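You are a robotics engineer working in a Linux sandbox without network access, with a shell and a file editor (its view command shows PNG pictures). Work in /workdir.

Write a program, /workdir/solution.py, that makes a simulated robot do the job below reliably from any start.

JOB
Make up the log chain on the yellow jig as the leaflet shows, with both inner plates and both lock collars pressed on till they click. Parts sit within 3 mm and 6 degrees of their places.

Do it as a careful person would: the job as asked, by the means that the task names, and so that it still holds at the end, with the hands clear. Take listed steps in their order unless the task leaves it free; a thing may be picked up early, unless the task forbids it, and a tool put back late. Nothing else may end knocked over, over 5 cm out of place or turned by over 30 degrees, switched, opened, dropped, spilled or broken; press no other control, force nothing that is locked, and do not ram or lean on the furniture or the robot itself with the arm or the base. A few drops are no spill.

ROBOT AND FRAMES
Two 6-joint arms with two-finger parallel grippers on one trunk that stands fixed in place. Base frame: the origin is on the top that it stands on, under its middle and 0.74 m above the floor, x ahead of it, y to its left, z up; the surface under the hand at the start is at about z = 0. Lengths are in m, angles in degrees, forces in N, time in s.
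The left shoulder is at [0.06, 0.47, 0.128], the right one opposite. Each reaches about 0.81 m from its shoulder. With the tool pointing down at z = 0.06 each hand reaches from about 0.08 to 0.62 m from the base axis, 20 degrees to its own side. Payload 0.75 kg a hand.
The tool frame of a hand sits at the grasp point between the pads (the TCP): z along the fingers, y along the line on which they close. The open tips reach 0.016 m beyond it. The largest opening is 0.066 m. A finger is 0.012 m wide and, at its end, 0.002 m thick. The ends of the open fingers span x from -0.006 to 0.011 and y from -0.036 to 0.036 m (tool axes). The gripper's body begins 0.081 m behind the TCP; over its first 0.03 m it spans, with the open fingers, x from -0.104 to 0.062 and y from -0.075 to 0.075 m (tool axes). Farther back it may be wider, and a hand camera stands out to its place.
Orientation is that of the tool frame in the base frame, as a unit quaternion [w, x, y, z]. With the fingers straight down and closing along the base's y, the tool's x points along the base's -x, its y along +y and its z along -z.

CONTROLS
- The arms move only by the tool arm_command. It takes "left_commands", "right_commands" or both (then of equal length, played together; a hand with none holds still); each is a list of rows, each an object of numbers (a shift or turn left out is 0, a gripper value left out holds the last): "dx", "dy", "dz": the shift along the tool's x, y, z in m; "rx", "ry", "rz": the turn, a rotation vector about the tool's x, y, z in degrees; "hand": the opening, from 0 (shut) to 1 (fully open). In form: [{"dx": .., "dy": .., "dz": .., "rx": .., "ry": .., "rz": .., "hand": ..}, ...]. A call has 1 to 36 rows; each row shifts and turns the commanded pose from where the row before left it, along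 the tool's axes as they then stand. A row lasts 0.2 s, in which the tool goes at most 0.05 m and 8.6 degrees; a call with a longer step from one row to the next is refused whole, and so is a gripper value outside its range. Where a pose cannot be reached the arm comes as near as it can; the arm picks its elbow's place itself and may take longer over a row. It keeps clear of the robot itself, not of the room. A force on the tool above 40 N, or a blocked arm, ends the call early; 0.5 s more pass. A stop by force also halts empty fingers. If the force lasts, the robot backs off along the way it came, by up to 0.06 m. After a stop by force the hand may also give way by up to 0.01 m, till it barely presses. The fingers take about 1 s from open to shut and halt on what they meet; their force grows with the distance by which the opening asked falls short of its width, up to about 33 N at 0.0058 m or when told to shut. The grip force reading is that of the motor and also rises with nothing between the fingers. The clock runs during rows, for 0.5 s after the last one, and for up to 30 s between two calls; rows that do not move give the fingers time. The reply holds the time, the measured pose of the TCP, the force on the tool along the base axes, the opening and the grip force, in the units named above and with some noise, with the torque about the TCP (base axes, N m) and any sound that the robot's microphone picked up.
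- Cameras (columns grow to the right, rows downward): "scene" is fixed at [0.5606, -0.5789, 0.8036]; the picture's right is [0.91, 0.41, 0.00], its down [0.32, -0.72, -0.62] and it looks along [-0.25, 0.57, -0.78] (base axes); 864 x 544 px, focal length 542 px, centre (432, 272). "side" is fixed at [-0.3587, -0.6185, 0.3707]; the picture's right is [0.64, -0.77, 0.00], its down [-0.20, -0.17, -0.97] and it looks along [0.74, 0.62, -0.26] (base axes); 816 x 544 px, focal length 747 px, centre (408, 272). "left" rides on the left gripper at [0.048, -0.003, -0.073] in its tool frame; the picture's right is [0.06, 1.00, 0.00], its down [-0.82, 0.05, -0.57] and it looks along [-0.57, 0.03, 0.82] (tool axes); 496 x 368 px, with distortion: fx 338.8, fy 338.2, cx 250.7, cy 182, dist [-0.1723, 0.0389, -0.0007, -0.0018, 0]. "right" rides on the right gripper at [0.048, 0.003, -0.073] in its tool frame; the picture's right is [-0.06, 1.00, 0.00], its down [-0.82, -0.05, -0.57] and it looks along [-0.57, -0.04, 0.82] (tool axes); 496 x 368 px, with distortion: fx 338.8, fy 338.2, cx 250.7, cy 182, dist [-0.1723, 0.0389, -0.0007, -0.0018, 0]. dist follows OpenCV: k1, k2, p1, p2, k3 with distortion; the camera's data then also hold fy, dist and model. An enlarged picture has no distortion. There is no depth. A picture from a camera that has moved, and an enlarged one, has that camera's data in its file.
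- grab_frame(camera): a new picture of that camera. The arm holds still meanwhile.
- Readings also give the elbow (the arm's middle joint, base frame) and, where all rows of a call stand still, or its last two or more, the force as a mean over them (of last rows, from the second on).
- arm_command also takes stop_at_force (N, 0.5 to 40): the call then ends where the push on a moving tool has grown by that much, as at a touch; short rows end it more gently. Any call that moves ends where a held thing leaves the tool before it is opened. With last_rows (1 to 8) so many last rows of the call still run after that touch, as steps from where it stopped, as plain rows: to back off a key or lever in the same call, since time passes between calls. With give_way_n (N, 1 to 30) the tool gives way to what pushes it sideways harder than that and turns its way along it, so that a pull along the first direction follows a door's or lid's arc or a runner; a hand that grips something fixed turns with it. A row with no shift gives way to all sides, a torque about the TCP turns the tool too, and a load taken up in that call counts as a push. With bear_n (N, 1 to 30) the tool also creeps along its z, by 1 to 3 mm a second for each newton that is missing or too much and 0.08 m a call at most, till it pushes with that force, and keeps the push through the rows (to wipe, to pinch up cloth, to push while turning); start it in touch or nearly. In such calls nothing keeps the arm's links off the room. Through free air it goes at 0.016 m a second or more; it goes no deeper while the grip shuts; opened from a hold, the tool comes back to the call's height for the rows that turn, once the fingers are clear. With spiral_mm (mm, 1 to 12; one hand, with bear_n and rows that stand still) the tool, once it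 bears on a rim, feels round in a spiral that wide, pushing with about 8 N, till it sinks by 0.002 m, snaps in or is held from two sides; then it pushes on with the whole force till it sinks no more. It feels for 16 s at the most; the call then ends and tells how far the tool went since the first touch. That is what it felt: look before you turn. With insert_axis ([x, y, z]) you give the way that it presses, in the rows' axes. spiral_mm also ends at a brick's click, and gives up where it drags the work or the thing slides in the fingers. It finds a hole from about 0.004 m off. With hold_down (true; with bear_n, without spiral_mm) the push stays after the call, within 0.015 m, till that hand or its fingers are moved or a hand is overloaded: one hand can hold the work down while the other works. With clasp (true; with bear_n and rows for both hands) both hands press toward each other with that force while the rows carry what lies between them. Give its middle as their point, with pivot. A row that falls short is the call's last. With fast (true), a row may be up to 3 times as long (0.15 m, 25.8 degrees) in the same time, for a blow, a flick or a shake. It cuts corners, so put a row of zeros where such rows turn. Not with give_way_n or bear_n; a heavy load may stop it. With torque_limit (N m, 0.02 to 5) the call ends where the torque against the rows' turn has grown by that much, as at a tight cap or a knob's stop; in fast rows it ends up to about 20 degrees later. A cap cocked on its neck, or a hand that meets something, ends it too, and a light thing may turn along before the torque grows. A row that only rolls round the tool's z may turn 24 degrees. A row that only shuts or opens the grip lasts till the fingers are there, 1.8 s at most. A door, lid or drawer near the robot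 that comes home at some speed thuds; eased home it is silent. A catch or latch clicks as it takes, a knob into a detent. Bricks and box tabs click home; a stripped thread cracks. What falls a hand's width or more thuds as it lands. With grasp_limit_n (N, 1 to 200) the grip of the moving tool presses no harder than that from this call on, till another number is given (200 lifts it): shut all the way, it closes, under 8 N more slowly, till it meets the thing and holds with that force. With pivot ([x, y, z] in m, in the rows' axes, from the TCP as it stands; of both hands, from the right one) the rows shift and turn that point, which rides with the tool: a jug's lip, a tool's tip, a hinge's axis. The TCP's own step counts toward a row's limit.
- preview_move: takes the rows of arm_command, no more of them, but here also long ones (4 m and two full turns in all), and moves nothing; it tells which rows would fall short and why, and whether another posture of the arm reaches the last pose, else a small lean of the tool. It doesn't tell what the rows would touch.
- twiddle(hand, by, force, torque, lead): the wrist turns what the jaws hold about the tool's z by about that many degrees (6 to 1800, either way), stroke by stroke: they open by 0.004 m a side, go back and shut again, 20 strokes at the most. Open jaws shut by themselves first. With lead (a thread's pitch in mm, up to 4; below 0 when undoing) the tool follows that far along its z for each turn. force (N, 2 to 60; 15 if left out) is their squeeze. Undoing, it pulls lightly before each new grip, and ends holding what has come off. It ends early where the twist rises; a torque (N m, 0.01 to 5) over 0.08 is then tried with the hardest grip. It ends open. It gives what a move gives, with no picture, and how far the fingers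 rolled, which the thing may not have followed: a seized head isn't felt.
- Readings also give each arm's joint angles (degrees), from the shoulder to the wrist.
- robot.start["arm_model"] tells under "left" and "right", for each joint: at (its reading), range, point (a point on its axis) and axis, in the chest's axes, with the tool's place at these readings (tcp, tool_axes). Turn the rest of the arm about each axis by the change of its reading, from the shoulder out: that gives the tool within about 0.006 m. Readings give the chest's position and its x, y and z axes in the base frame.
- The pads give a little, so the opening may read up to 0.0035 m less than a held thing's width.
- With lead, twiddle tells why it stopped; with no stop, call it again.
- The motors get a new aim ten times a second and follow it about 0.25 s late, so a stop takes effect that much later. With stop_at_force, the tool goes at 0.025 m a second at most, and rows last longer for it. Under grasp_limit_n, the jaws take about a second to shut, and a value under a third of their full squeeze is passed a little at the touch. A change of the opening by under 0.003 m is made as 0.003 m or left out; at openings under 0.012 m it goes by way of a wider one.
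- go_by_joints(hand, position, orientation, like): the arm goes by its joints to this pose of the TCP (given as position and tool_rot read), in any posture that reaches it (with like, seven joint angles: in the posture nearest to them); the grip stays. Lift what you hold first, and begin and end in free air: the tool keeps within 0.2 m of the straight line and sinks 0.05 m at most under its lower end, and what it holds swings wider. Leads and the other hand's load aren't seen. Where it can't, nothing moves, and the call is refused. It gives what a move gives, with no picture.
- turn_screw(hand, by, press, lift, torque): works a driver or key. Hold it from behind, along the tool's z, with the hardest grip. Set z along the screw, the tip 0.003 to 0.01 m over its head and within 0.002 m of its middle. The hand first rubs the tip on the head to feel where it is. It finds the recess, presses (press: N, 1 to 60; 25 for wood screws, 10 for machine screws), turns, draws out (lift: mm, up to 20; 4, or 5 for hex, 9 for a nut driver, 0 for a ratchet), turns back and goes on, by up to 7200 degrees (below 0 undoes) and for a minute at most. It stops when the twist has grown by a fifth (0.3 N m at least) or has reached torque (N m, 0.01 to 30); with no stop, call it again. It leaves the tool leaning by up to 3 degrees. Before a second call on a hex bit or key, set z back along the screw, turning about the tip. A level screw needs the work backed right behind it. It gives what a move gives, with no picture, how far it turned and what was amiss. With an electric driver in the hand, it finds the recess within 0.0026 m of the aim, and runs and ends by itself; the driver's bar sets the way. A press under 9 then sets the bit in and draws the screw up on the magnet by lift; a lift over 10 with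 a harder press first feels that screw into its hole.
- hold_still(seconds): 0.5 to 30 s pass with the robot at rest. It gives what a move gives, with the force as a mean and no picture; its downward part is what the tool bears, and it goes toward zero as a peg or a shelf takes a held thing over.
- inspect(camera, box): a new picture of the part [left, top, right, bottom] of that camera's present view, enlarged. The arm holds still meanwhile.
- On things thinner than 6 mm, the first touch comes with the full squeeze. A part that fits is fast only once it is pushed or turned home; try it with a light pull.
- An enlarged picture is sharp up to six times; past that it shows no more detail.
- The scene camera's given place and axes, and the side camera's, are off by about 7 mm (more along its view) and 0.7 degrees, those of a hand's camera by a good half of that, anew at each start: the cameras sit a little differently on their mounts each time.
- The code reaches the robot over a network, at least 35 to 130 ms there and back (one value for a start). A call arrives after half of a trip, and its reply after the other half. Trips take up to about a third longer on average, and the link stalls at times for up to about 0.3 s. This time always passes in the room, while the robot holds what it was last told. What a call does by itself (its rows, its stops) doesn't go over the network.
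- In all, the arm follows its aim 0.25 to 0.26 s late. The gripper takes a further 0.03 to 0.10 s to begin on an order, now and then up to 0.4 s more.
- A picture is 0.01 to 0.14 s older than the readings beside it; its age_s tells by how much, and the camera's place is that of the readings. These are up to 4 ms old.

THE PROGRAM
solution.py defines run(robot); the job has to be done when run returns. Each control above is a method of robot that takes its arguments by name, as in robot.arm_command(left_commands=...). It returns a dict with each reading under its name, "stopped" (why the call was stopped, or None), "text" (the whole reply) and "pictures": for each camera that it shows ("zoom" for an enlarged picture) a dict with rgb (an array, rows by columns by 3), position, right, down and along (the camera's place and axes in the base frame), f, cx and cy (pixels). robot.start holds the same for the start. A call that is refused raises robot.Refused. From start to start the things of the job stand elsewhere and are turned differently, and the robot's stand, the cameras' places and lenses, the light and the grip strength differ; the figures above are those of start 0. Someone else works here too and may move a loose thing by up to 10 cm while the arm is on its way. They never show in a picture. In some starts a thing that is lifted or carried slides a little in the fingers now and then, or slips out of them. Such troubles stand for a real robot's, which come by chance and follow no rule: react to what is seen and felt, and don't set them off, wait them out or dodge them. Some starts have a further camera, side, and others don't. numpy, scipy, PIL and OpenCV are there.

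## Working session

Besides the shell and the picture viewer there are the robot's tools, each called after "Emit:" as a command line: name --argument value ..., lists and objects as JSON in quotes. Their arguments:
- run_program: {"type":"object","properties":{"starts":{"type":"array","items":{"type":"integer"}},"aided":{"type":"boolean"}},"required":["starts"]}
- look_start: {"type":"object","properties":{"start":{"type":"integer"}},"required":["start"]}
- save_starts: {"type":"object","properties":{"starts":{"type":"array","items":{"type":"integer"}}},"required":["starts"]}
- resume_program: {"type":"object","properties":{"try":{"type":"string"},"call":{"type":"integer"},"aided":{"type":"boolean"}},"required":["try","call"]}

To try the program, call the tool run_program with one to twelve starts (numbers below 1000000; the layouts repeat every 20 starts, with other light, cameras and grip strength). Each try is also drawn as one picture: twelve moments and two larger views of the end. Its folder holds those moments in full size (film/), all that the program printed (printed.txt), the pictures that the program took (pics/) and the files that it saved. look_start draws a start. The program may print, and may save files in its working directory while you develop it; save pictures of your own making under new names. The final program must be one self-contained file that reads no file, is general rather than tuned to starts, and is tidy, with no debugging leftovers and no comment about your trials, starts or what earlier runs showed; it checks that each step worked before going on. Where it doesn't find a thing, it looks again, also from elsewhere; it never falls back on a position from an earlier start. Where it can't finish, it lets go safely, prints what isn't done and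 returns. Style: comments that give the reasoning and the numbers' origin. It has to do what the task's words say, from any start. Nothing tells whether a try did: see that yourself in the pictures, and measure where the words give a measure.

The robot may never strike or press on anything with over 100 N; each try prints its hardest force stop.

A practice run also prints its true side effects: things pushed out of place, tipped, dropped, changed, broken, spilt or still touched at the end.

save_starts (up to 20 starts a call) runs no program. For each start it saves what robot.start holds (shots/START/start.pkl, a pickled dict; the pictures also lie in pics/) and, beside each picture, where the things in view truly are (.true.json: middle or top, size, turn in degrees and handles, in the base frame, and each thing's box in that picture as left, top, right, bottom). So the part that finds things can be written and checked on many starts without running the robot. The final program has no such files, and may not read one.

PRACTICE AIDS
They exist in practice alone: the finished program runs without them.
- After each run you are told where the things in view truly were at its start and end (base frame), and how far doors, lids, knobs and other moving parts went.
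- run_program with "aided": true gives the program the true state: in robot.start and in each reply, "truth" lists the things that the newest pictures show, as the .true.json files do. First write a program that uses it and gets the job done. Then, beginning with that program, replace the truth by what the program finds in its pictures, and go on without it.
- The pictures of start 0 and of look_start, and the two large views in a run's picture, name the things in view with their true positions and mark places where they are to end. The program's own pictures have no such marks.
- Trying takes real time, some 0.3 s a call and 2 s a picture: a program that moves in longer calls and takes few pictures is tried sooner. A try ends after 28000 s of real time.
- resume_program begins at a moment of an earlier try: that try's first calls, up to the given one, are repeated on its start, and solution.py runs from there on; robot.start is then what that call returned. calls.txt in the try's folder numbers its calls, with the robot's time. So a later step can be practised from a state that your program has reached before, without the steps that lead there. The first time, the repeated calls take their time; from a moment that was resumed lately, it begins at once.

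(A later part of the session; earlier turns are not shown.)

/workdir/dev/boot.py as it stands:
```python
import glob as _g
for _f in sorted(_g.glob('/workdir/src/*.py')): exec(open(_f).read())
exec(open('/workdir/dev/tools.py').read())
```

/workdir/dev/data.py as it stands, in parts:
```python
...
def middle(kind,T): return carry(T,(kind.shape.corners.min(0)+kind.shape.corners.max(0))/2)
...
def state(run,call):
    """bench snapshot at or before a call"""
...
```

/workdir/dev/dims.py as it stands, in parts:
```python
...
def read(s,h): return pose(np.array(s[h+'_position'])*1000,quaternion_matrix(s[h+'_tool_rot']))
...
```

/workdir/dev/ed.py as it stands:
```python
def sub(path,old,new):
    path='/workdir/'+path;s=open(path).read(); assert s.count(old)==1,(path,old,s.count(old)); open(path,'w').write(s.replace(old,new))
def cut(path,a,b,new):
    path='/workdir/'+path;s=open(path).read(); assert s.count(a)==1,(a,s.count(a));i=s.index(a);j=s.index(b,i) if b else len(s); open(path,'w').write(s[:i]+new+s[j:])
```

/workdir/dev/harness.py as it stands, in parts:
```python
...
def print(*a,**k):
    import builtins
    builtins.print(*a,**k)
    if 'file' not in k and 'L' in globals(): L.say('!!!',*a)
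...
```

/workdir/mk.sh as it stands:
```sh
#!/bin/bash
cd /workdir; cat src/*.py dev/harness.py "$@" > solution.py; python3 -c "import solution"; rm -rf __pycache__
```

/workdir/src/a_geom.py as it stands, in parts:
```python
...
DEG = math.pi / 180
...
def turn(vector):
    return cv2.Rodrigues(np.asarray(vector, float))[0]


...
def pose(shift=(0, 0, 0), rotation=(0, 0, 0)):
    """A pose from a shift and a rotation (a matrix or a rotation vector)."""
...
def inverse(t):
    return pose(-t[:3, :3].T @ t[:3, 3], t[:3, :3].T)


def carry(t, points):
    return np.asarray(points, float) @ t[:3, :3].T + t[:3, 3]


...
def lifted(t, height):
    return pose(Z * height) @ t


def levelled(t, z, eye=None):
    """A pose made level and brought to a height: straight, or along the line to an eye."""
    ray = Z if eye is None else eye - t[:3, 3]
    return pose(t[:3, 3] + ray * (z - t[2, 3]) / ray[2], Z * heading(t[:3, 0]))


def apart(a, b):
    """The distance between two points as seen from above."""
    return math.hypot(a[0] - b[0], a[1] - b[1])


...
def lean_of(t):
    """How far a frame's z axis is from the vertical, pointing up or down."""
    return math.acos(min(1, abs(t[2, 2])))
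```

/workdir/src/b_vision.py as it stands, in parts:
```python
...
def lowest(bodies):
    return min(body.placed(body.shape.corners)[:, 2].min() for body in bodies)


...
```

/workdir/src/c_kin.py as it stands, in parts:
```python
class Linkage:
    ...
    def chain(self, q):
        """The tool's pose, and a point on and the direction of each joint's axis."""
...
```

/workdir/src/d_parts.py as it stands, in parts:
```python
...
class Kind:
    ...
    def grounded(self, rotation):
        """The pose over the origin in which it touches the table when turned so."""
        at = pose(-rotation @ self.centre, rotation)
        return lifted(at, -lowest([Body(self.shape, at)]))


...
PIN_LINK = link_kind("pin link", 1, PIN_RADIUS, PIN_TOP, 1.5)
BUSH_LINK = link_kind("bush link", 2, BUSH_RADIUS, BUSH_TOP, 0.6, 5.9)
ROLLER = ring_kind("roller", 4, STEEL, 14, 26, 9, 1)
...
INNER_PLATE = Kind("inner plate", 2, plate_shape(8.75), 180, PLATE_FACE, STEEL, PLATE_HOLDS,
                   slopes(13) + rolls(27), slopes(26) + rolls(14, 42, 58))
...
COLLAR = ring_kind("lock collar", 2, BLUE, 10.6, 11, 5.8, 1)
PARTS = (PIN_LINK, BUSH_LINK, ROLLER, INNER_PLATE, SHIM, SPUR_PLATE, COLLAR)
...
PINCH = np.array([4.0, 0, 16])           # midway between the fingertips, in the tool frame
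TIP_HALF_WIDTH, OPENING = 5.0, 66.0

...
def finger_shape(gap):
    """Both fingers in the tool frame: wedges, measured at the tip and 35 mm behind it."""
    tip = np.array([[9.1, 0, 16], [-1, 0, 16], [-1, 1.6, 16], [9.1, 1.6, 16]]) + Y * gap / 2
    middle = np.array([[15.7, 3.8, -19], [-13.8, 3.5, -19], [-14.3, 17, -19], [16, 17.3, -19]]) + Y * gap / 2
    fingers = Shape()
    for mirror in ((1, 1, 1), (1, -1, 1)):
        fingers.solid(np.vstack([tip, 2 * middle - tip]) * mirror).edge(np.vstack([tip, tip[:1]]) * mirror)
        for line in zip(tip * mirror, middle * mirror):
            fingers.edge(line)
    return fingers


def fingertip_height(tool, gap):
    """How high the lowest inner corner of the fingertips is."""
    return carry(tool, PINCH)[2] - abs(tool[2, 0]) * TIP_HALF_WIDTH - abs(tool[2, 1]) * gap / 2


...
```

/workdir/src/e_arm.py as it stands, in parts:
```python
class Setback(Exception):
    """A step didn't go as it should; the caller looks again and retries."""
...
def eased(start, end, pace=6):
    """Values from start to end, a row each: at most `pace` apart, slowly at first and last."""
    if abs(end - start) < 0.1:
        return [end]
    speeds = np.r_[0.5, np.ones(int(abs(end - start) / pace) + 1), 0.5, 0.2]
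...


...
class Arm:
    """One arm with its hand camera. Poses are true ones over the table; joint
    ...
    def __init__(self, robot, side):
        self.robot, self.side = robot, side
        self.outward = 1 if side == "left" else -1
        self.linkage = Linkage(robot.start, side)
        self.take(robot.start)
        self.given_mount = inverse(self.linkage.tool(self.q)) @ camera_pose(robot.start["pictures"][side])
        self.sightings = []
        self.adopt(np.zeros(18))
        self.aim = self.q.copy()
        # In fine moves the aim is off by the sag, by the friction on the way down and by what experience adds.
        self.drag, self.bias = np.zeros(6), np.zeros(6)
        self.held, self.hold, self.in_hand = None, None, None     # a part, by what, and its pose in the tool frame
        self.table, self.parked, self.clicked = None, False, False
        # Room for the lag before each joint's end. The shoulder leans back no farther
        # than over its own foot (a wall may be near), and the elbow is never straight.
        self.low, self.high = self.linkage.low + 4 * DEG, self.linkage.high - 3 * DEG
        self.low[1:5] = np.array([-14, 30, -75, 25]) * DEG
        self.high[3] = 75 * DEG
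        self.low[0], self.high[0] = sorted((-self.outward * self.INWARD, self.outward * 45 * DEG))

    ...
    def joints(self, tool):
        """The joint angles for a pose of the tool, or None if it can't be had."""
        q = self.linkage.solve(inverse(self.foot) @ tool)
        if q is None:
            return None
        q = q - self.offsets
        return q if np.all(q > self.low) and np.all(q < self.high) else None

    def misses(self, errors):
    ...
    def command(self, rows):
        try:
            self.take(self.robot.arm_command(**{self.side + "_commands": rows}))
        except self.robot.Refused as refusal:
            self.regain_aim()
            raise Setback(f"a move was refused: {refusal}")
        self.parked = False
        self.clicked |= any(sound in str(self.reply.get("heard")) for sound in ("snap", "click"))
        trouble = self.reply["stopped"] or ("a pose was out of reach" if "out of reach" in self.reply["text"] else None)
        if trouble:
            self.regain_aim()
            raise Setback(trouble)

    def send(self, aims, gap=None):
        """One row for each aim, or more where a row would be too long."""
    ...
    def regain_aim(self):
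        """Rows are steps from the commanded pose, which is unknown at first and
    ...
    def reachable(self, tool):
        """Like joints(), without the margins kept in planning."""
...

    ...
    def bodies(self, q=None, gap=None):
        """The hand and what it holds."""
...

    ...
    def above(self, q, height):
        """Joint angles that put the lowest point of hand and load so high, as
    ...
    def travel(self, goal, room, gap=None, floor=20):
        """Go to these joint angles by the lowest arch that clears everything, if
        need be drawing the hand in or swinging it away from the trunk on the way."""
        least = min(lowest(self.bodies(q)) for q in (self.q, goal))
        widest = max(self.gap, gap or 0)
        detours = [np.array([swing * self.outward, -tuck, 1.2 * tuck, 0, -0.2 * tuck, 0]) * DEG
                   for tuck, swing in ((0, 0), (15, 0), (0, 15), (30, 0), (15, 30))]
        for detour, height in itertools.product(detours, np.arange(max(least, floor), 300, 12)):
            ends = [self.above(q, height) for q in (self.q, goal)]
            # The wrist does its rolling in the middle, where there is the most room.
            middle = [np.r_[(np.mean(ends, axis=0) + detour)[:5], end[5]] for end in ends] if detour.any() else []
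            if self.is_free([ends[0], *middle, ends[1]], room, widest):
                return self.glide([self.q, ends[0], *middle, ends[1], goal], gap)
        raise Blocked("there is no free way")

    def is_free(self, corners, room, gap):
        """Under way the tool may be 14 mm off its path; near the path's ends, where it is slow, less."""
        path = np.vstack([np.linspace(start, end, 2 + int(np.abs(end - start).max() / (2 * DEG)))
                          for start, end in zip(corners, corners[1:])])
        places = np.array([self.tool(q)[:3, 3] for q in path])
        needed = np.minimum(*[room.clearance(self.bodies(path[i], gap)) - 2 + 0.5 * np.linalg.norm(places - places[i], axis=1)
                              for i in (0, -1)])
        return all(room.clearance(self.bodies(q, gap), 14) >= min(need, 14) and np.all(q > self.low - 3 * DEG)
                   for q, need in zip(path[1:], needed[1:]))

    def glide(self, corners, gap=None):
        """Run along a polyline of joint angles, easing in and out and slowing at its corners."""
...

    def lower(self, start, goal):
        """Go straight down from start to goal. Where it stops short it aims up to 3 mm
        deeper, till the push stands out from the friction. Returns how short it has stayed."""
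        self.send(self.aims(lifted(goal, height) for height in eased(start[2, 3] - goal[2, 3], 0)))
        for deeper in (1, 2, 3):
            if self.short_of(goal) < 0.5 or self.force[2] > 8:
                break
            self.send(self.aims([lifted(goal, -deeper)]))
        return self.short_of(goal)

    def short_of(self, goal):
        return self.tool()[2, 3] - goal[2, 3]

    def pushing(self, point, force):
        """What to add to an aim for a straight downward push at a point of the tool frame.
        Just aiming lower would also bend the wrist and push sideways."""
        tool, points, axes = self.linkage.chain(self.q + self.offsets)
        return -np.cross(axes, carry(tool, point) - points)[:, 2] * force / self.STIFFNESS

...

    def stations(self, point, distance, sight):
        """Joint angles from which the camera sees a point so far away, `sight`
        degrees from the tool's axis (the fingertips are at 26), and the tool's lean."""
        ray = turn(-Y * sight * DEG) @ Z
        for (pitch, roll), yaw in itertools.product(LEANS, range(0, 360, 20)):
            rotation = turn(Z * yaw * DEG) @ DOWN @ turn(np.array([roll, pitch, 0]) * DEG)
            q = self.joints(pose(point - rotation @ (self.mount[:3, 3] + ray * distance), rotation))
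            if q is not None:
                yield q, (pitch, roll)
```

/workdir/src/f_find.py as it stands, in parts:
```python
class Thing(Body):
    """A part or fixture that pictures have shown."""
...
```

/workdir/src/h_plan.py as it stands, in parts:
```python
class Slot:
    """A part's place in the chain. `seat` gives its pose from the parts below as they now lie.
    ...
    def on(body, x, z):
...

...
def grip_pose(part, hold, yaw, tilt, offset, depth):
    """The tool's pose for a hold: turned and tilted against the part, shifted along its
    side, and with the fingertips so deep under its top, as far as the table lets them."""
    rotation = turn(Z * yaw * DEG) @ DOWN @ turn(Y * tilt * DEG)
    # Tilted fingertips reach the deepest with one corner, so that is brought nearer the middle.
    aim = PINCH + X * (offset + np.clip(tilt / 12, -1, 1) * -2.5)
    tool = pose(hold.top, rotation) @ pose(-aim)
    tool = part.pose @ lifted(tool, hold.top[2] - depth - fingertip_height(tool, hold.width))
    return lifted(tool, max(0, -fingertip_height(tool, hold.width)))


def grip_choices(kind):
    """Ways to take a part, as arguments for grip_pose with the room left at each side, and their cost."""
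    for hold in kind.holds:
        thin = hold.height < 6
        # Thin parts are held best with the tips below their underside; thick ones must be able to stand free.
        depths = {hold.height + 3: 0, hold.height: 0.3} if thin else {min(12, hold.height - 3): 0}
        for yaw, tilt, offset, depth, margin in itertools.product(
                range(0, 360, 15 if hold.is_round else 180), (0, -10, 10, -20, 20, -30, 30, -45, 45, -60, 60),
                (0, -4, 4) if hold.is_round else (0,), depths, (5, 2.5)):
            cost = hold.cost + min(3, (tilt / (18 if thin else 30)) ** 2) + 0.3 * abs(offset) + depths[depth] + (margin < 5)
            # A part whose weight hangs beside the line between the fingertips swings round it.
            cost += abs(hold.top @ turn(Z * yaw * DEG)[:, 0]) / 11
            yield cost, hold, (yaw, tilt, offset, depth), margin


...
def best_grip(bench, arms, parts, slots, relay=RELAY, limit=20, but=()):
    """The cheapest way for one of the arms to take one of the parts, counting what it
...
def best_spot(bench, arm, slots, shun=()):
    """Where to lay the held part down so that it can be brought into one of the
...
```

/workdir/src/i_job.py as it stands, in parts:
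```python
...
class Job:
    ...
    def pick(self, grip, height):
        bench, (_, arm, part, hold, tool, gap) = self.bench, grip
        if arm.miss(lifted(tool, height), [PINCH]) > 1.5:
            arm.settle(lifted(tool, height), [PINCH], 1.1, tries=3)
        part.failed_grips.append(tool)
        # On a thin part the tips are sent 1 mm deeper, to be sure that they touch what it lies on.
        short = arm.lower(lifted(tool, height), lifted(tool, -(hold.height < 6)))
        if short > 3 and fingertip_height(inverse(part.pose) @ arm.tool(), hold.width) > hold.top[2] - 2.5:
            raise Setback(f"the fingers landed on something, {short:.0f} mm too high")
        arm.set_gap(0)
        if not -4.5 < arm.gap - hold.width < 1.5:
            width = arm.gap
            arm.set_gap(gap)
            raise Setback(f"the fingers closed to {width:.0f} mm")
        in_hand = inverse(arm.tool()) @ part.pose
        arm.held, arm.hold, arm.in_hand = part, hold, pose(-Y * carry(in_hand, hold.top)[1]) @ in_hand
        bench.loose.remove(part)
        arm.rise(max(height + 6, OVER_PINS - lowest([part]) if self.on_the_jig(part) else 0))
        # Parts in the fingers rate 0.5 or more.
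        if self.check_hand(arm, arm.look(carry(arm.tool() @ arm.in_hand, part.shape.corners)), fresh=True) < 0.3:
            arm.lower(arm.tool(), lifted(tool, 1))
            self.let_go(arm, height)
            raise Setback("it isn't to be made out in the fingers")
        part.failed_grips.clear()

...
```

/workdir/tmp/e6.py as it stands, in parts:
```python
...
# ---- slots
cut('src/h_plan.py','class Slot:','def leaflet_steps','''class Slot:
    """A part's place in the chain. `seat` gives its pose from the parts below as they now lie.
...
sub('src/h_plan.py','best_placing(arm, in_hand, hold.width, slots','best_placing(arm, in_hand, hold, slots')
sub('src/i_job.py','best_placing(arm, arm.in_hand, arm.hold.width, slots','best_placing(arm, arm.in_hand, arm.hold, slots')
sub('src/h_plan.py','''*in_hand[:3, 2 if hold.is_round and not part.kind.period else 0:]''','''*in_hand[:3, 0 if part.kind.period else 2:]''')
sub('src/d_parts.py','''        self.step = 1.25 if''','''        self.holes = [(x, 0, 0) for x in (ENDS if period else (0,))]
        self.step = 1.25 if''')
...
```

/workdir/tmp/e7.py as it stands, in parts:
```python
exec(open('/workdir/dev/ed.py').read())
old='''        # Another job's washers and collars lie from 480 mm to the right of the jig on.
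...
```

```bash
cd /workdir; cp -r src old/src_019; cat > tmp/e1.py <<'E'
exec(open('/workdir/dev/ed.py').read())
p='src/e_arm.py'
sub(p,'''        # Room for the lag before each joint's end. The shoulder leans back no farther
        # than over its own foot (a wall may be near), and the elbow is never straight.
''','''        # Room for the lag before each joint's end. The shoulder leans back little
        # farther than over its own foot, and the elbow is never straight.
''')
sub(p,'''        self.table, self.parked, self.clicked = None, False, False
''','''        self.table, self.parked, self.clicked, self.shaken = None, False, False, False
''')
sub(p,'''        q = q - self.offsets
        return q if np.all(q > self.low) and np.all(q < self.high) else None
''','''        return q - self.offsets if self.allows(q - self.offsets) else None

    def allows(self, q, slack=0):
        """A wall may stand right beside the foot, 105 mm from its axis. The upper
        arm, leaning back towards it, keeps 25 mm within that."""
        overhang = self.linkage.lengths[0] * math.sin(self.linkage.zeros[1] - q[1] - slack / 3) * math.sin(-self.outward * q[0])
        return overhang < 80 and np.all(q > self.low - slack) and np.all(q < self.high + slack)
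''')
sub(p,'''        trouble = self.reply["stopped"] or ("a pose was out of reach" if "out of reach" in self.reply["text"] else None)
        if trouble:
            self.regain_aim()
            raise Setback(trouble)
''','''        trouble = self.reply["stopped"] or next(
            (line for line in self.reply["text"].splitlines() if "out of reach" in line or "leant on" in line), None)
        if trouble:
            self.regain_aim()
            self.shaken = True
            raise Setback(trouble)
''')
sub(p,'''                return self.glide([self.q, ends[0], *middle, ends[1], goal], gap)
        raise''','''                self.glide([self.q, ends[0], *middle, ends[1], goal], gap)
                # An aim that was set while something pushed on the arm is set once more in free air.
                if self.shaken:
                    self.shaken = False
                    self.regain_aim()
                return
        raise''')
sub(p,'''>= min(need, 14) and np.all(q > self.low - 3 * DEG)
''','''>= min(need, 14) and self.allows(q, 3 * DEG)
''')
cut(p,'''    def lower(self, start, goal):''','''        for deeper in (1, 2, 3):''','''    def lower(self, start, goal):
        """Go straight down from start to goal and return how short it has stayed."""
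        self.send(self.aims(lifted(goal, height) for height in eased(start[2, 3] - goal[2, 3], 0)))
        # A shoulder that reverses on the way sticks for up to 15 mm. Free air reads under 4 N.
        for _ in range(5):
            if self.short_of(goal) < 2 or self.force[2] > 4:
                break
            self.bias += (self.reachable(goal) - self.q) * (0, 1, 1, 0, 1, 0) * min(1, 5 / self.short_of(goal))
            self.send(self.aims([goal]))
        # The rest is tried by aiming deeper, till a push stands out from the friction.
''')
cut(p,'''    def pushing(self, point, force):''','''    def stations(self''','''    def pushing(self, force):
        """What to add to an aim for the fingertips to push with this force. Just aiming
        farther would bend the softest joints, and so push in another direction."""
        tool, points, axes = self.linkage.chain(self.q + self.offsets)
        return np.cross(axes, carry(tool, PINCH) - points) @ force / self.STIFFNESS

    def press(self, goal):
        """Push down ever harder until a click is heard. The reading grows by up to 5 N a step
        and the controller stops the arm at 40 N, so the last step begins under 34 N."""
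        aim = self.aims([goal])[0]
        for force in range(9, 40, 3):
            if not self.clicked and self.force[2] < 34:
                self.send([aim + self.pushing(-Z * force)])

    def wiggle(self, goal, radius, push=0):
        """Circle round a pose and come back to it, so that a bevel finds its hole. The joints' friction
        swallows about 1.5 mm of the radius, and a sideways push of 2 N or so makes up for the part's."""
        ring = [turn(Z * 40 * DEG * i) @ X * radius * share for i, share in enumerate(np.r_[0.5, np.ones(10), 0.6, 0.3, 0])]
        aims = self.aims(pose(shift) @ goal for shift in ring)
        self.send([aim - self.drag * (1, 0, 0, 1, 1, 1) + self.pushing(shift / 2 - Z * push) for aim, shift in zip(aims, ring)])

    def rise(self, height):
        """Go straight up from where the tool is or, at the end of the arm's reach, as straight as it can."""
        start = self.tool()
        try:
            aims = self.aims((lifted(start, height - rest) for rest in eased(height, 0, 12)), rising=True)
        except Setback:
            return self.glide([self.q, self.above(self.q, lowest(self.bodies()) + height)])
        self.send(aims)

''')
p='src/i_job.py'
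cut(p,'''        # On a thin part the tips are sent 1 mm deeper''','''            raise Setback(f"the fingers landed''','''        # On a thin part the tips are sent 1 mm deeper, to be sure that they touch what it lies on. Where
        # the part slopes, the lower finger lands early; the arm's spring takes it down as it closes.
        early = max(0, -fingertip_height(tool, gap + 2 * TIP_THICKNESS))
        short = arm.lower(lifted(tool, height), lifted(tool, early / 2 - (hold.height < 6))) - early / 2
        if short > 3 and fingertip_height(inverse(part.pose) @ arm.tool(), hold.width) > hold.top[2] - 2.5:
''')
p='src/d_parts.py'
sub(p,'TIP_HALF_WIDTH, OPENING = 5.0, 66.0','TIP_HALF_WIDTH, TIP_THICKNESS, OPENING = 5.0, 1.6, 66.0')
sub(p,'[-1, 1.6, 16], [9.1, 1.6, 16]]','[-1, TIP_THICKNESS, 16], [9.1, TIP_THICKNESS, 16]]')
E
cat dev/ed.py; python3 tmp/e1.py; sed -n '/def lower/,/def short_of/p' src/e_arm.py; sed -n '/def pick/,/arm.set_gap(0)/p' src/i_job.py
```

```text
def sub(path,old,new):
    path='/workdir/'+path;s=open(path).read(); assert s.count(old)==1,(path,old,s.count(old)); open(path,'w').write(s.replace(old,new))
def cut(path,a,b,new):
    path='/workdir/'+path;s=open(path).read(); assert s.count(a)==1,(a,s.count(a));i=s.index(a);j=s.index(b,i) if b else len(s); open(path,'w').write(s[:i]+new+s[j:])
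    def lower(self, start, goal):
        """Go straight down from start to goal and return how short it has stayed."""
        self.send(self.aims(lifted(goal, height) for height in eased(start[2, 3] - goal[2, 3], 0)))
        # A shoulder that reverses on the way sticks for up to 15 mm. Free air reads under 4 N.
        for _ in range(5):
            if self.short_of(goal) < 2 or self.force[2] > 4:
                break
            self.bias += (self.reachable(goal) - self.q) * (0, 1, 1, 0, 1, 0) * min(1, 5 / self.short_of(goal))
            self.send(self.aims([goal]))
        # The rest is tried by aiming deeper, till a push stands out from the friction.
        for deeper in (1, 2, 3):
            if self.short_of(goal) < 0.5 or self.force[2] > 8:
                break
            self.send(self.aims([lifted(goal, -deeper)]))
        return self.short_of(goal)

    def short_of(self, goal):
    def pick(self, grip, height):
        bench, (_, arm, part, hold, tool, gap) = self.bench, grip
        if arm.miss(lifted(tool, height), [PINCH]) > 1.5:
            arm.settle(lifted(tool, height), [PINCH], 1.1, tries=3)
        part.failed_grips.append(tool)
        # On a thin part the tips are sent 1 mm deeper, to be sure that they touch what it lies on. Where
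        # the part slopes, the lower finger lands early; the arm's spring takes it down as it closes.
        early = max(0, -fingertip_height(tool, gap + 2 * TIP_THICKNESS))
        short = arm.lower(lifted(tool, height), lifted(tool, early / 2 - (hold.height < 6))) - early / 2
        if short > 3 and fingertip_height(inverse(part.pose) @ arm.tool(), hold.width) > hold.top[2] - 2.5:
            raise Setback(f"the fingers landed on something, {short:.0f} mm too high")
        arm.set_gap(0)
```

```bash
cd /workdir; cat > tmp/t_reach.py <<'E'
exec(open('/workdir/dev/boot.py').read());exec(open('dev/data.py').read())
np.set_printoptions(precision=1,suppress=True,linewidth=220)
runs={}
for r in sorted(glob.glob('runs/01[89]_start*')):
    if glob.glob(r+'/state_*'): runs[int(r.split('start')[1])%20]=r
new=Arm.allows
def old(s,q,slack=0): return np.all(q>s.low-slack) and np.all(q<s.high+slack)
for lay,r in sorted(runs.items()):
    first=min(int(f.split('_')[-1][:-4]) for f in glob.glob(r+'/state_*.pkl'))
    try: B=state(r,first)
    except Exception as e: print(lay,e);continue
    out=[]
    for p in B.loose:
        a=min(B.arms,key=lambda a:apart(a.linkage.shoulder,p.middle));d=apart(a.linkage.shoulder,p.middle)
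        if d>300: continue
        p.kind=[k for k in PARTS if k.name==p.kind.name][0]
        res=[]
        for f in (old,new):
            Arm.allows=f
            g=best_grip(B,B.arms,[p],[],relay=0)
            n=sum(1 for q,_ in (g.arm if g else a).stations(p.middle,190,28))
            res.append((round(float(g.cost),1),g.arm.side[0],round(lean_of(g.tool)/DEG),n) if g else None)
        out.append((p.kind.name[:6],round(d),res))
    print(lay,*out,sep='\n    ')
E
OPENBLAS_NUM_THREADS=1 python3 tmp/t_reach.py
```

```text
0
    ('inner ', 269, [(0.0, 'r', 0, 84), (0.0, 'r', 0, 79)])
    ('inner ', 247, [None, None])
1
    ('roller', 280, [(0.0, 'l', 1, 81), (0.0, 'l', 1, 77)])
    ('pin li', 135, [(0.4, 'l', 10, 34), (1.5, 'l', 20, 28)])
2
    ('bush l', 245, [(0.0, 'l', 1, 70), (0.0, 'l', 1, 61)])
    ('inner ', 241, [(0.0, 'r', 0, 76), (0.0, 'r', 0, 64)])
3
    ('roller', 247, [(0.0, 'l', 1, 81), (0.0, 'l', 1, 68)])
    ('pin li', 240, [(3.2, 'l', 20, 13), (3.2, 'l', 20, 8)])
4
    ('pin li', 232, [(0.0, 'l', 0, 68), (0.0, 'l', 0, 61)])
    ('roller', 256, [(1.5, 'l', 20, 22), (1.5, 'l', 20, 18)])
5
    ('pin li', 269, [(0.0, 'l', 0, 96), (0.0, 'l', 0, 89)])
    ('roller', 241, [(0.0, 'l', 0, 94), (0.0, 'l', 0, 93)])
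6
    ('shim', 275, [(0.6, 'l', 10, 51), (0.6, 'l', 10, 47)])
    ('inner ', 271, [(2.4, 'r', 7, 87), (2.4, 'r', 7, 76)])
    ('bush l', 206, [(0.0, 'l', 1, 31), (0.4, 'l', 11, 22)])
7
    ('pin li', 271, [(0.0, 'l', 0, 78), (0.0, 'l', 0, 70)])
    ('roller', 259, [(0.0, 'l', 0, 102), (0.0, 'l', 0, 100)])
    ('bush l', 202, [(0.0, 'l', 1, 67), (0.0, 'l', 1, 62)])
    ('inner ', 295, [(0.0, 'r', 1, 80), (0.0, 'r', 1, 71)])
8
    ('roller', 184, [(0.0, 'l', 0, 50), (0.4, 'l', 10, 39)])
    ('bush l', 250, [(0.0, 'l', 1, 73), (0.0, 'l', 1, 60)])
9
    ('bush l', 194, [(0.0, 'l', 0, 54), (0.1, 'l', 0, 44)])
10
    ('inner ', 241, [(0.0, 'r', 0, 62), (0.0, 'r', 0, 52)])
    ('pin li', 251, [(0.0, 'l', 0, 92), (0.0, 'l', 0, 80)])
    ('roller', 299, [(0.0, 'l', 0, 96), (0.0, 'l', 0, 87)])
11
    ('roller', 231, [(0.0, 'l', 0, 49), (0.0, 'l', 0, 42)])
12
    ('pin li', 293, [(0.0, 'l', 0, 99), (0.0, 'l', 0, 90)])
    ('roller', 293, [(0.0, 'r', 0, 59), (0.0, 'r', 0, 54)])
13
    ('roller', 279, [(0.0, 'r', 0, 53), (0.0, 'r', 0, 44)])
    ('bush l', 207, [(0.0, 'l', 0, 39), (0.4, 'l', 10, 31)])
14
    ('pin li', 157, [(0.4, 'l', 10, 42), (0.4, 'l', 10, 38)])
    ('roller', 291, [(0.4, 'l', 10, 52), (0.4, 'l', 10, 48)])
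    ('roller', 228, [(0.0, 'l', 0, 86), (0.0, 'l', 0, 78)])
15
    ('bush l', 291, [(0.0, 'l', 0, 95), (0.0, 'l', 0, 87)])
    ('bush l', 178, [(0.4, 'l', 10, 23), (1.5, 'l', 20, 16)])
16
    ('pin li', 243, [(0.0, 'l', 0, 91), (0.0, 'l', 0, 84)])
17
18
    ('bush l', 197, [(0.0, 'l', 1, 60), (0.0, 'l', 1, 54)])
    ('roller', 271, [(0.0, 'l', 0, 81), (0.0, 'l', 0, 74)])
19
    ('inner ', 275, [(0.0, 'r', 0, 107), (0.0, 'r', 0, 98)])
```

```bash
cd /workdir; cat > tmp/e2.py <<'E'
exec(open('/workdir/dev/ed.py').read())
p='src/h_plan.py'
sub(p,'''    # Tilted fingertips reach the deepest with one corner, so that is brought nearer the middle.
    aim = PINCH + X * (offset + np.clip(tilt / 12, -1, 1) * -2.5)
''','''    # Tilted fingertips reach the deepest with one corner, so that is brought nearer the
    # middle. Coming more from the side than from the top, they have to reach past it.
    aim = PINCH + X * (offset + np.clip(tilt / 12, -1, 1) * -2.5) - Z * max(0, abs(tilt) - 30) / 6
''')
sub(p,'(0, -10, 10, -20, 20, -30, 30, -45, 45, -60, 60),','(0, -10, 10, -20, 20, -30, 30, -45, 45, -60, 60, -73, 73),')
E
python3 tmp/e2.py; cat > tmp/t_side.py <<'E'
exec(open('/workdir/dev/boot.py').read());exec(open('dev/data.py').read())
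np.set_printoptions(precision=1,suppress=True,linewidth=220)
import time
r='runs/019_start26';B=state(r,100);B.loose=[];B.chain=[]
for a in B.arms: a.held=None
rng=np.random.default_rng(0)
for kind,roll in((PIN_LINK,101),(BUSH_LINK,103),(ROLLER,90),(COLLAR,90),(INNER_PLATE,90)):
    for t in range(5):
        xy=[rng.uniform(150,260),rng.uniform(-150,250),0];yaw=rng.uniform(0,360)
        p=Thing(kind,pose(xy)@kind.grounded(turn(Z*yaw*DEG)@turn(X*roll*DEG)));B.loose=[p]
        slots=[Slot(kind,lambda:levelled(B.jig.pose,12),69,[69],2)]
        t0=time.time();g=best_grip(B,B.arms,[p],slots)
        if not g: print(kind.name,None,time.time()-t0);continue
        a=g.arm;a.held,a.hold,a.in_hand=p,g.hold,inverse(g.tool)@p.pose;a.gap=g.hold.width;B.loose=[]
        try:
            s=best_spot(B,a,slots);rest=lean_of(s@a.in_hand)/DEG
        except Setback as e: rest=str(e)
        print(kind.name,round(g.cost,1),a.side,'lean',round(lean_of(g.tool)/DEG),'tips',round(fingertip_height(g.tool,g.hold.width),1),'pinch in part',carry(inverse(p.pose)@g.tool,PINCH),'rest',rest,round(time.time()-t0,1))
        a.held=None
E
OPENBLAS_NUM_THREADS=1 python3 tmp/t_side.py
```

```text
pin link 8.6 right lean 28 tips 0.0 pinch in part [-33.   -4.6  49.2] rest 42.00000000000004 0.9
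pin link None 0.4954516887664795
pin link 9.9 left lean 32 tips -0.0 pinch in part [35.  -3.3 49. ] rest 42.00000000000004 0.9
pin link 8.5 left lean 28 tips 0.0 pinch in part [-33.   -4.6  49.2] rest 42.00000000000003 0.9
pin link None 0.5051474571228027
bush link None 0.49619293212890625
bush link 8.8 right lean 30 tips 0.2 pinch in part [33.  -7.6 27.8] rest 42.00000000000004 0.9
bush link None 0.49617743492126465
bush link 14.1 right lean 30 tips 1.3 pinch in part [33.  -6.4 27.8] rest 42.00000000000002 0.9
bush link None 0.48671984672546387
roller 7.3 right lean 17 tips 5.0 pinch in part [-0.  -7.6 18.8] rest 42.00000000000001 0.7
roller 7.3 left lean 17 tips 5.0 pinch in part [ 0.  -7.6 18.8] rest 42.00000000000003 4.8
roller 7.3 left lean 17 tips 5.0 pinch in part [-0.  -7.6 18.8] rest 42.00000000000002 5.0
roller 7.3 left lean 17 tips 5.0 pinch in part [-0.  -7.6 18.8] rest 42.00000000000004 5.0
roller 7.2 right lean 17 tips 5.0 pinch in part [-0.  -7.6 18.8] rest 42.00000000000003 0.7
lock collar 7.6 right lean 17 tips 1.6 pinch in part [-0.  -7.6  7.8] rest 42.00000000000002 0.6
lock collar None 0.2164597511291504
lock collar 7.2 left lean 17 tips 1.6 pinch in part [-0.  -7.6  7.8] rest 42.0 4.9
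lock collar 7.2 right lean 17 tips 1.6 pinch in part [ 0.  -7.6  7.8] rest 42.00000000000001 0.6
lock collar 7.5 right lean 17 tips 1.6 pinch in part [-0.  -7.6  7.8] rest 42.00000000000003 0.6
inner plate None 0.05960559844970703
inner plate None 0.059676408767700195
inner plate None 0.05972027778625488
inner plate None 0.059592485427856445
inner plate None 0.05952930450439453
```

```bash
cd /workdir; cat > tmp/e3.py <<'E'
exec(open('/workdir/dev/ed.py').read())
p='src/h_plan.py'
sub(p,'''            # A part whose weight hangs''','''            # Held at over 60 degrees, a part can only just be set down on the right side of its tipping point.
            cost += 3 * (abs(tilt) > 60)
            # A part whose weight hangs''')
E
python3 tmp/e3.py; ./mk.sh
```

```text
(no output)
```

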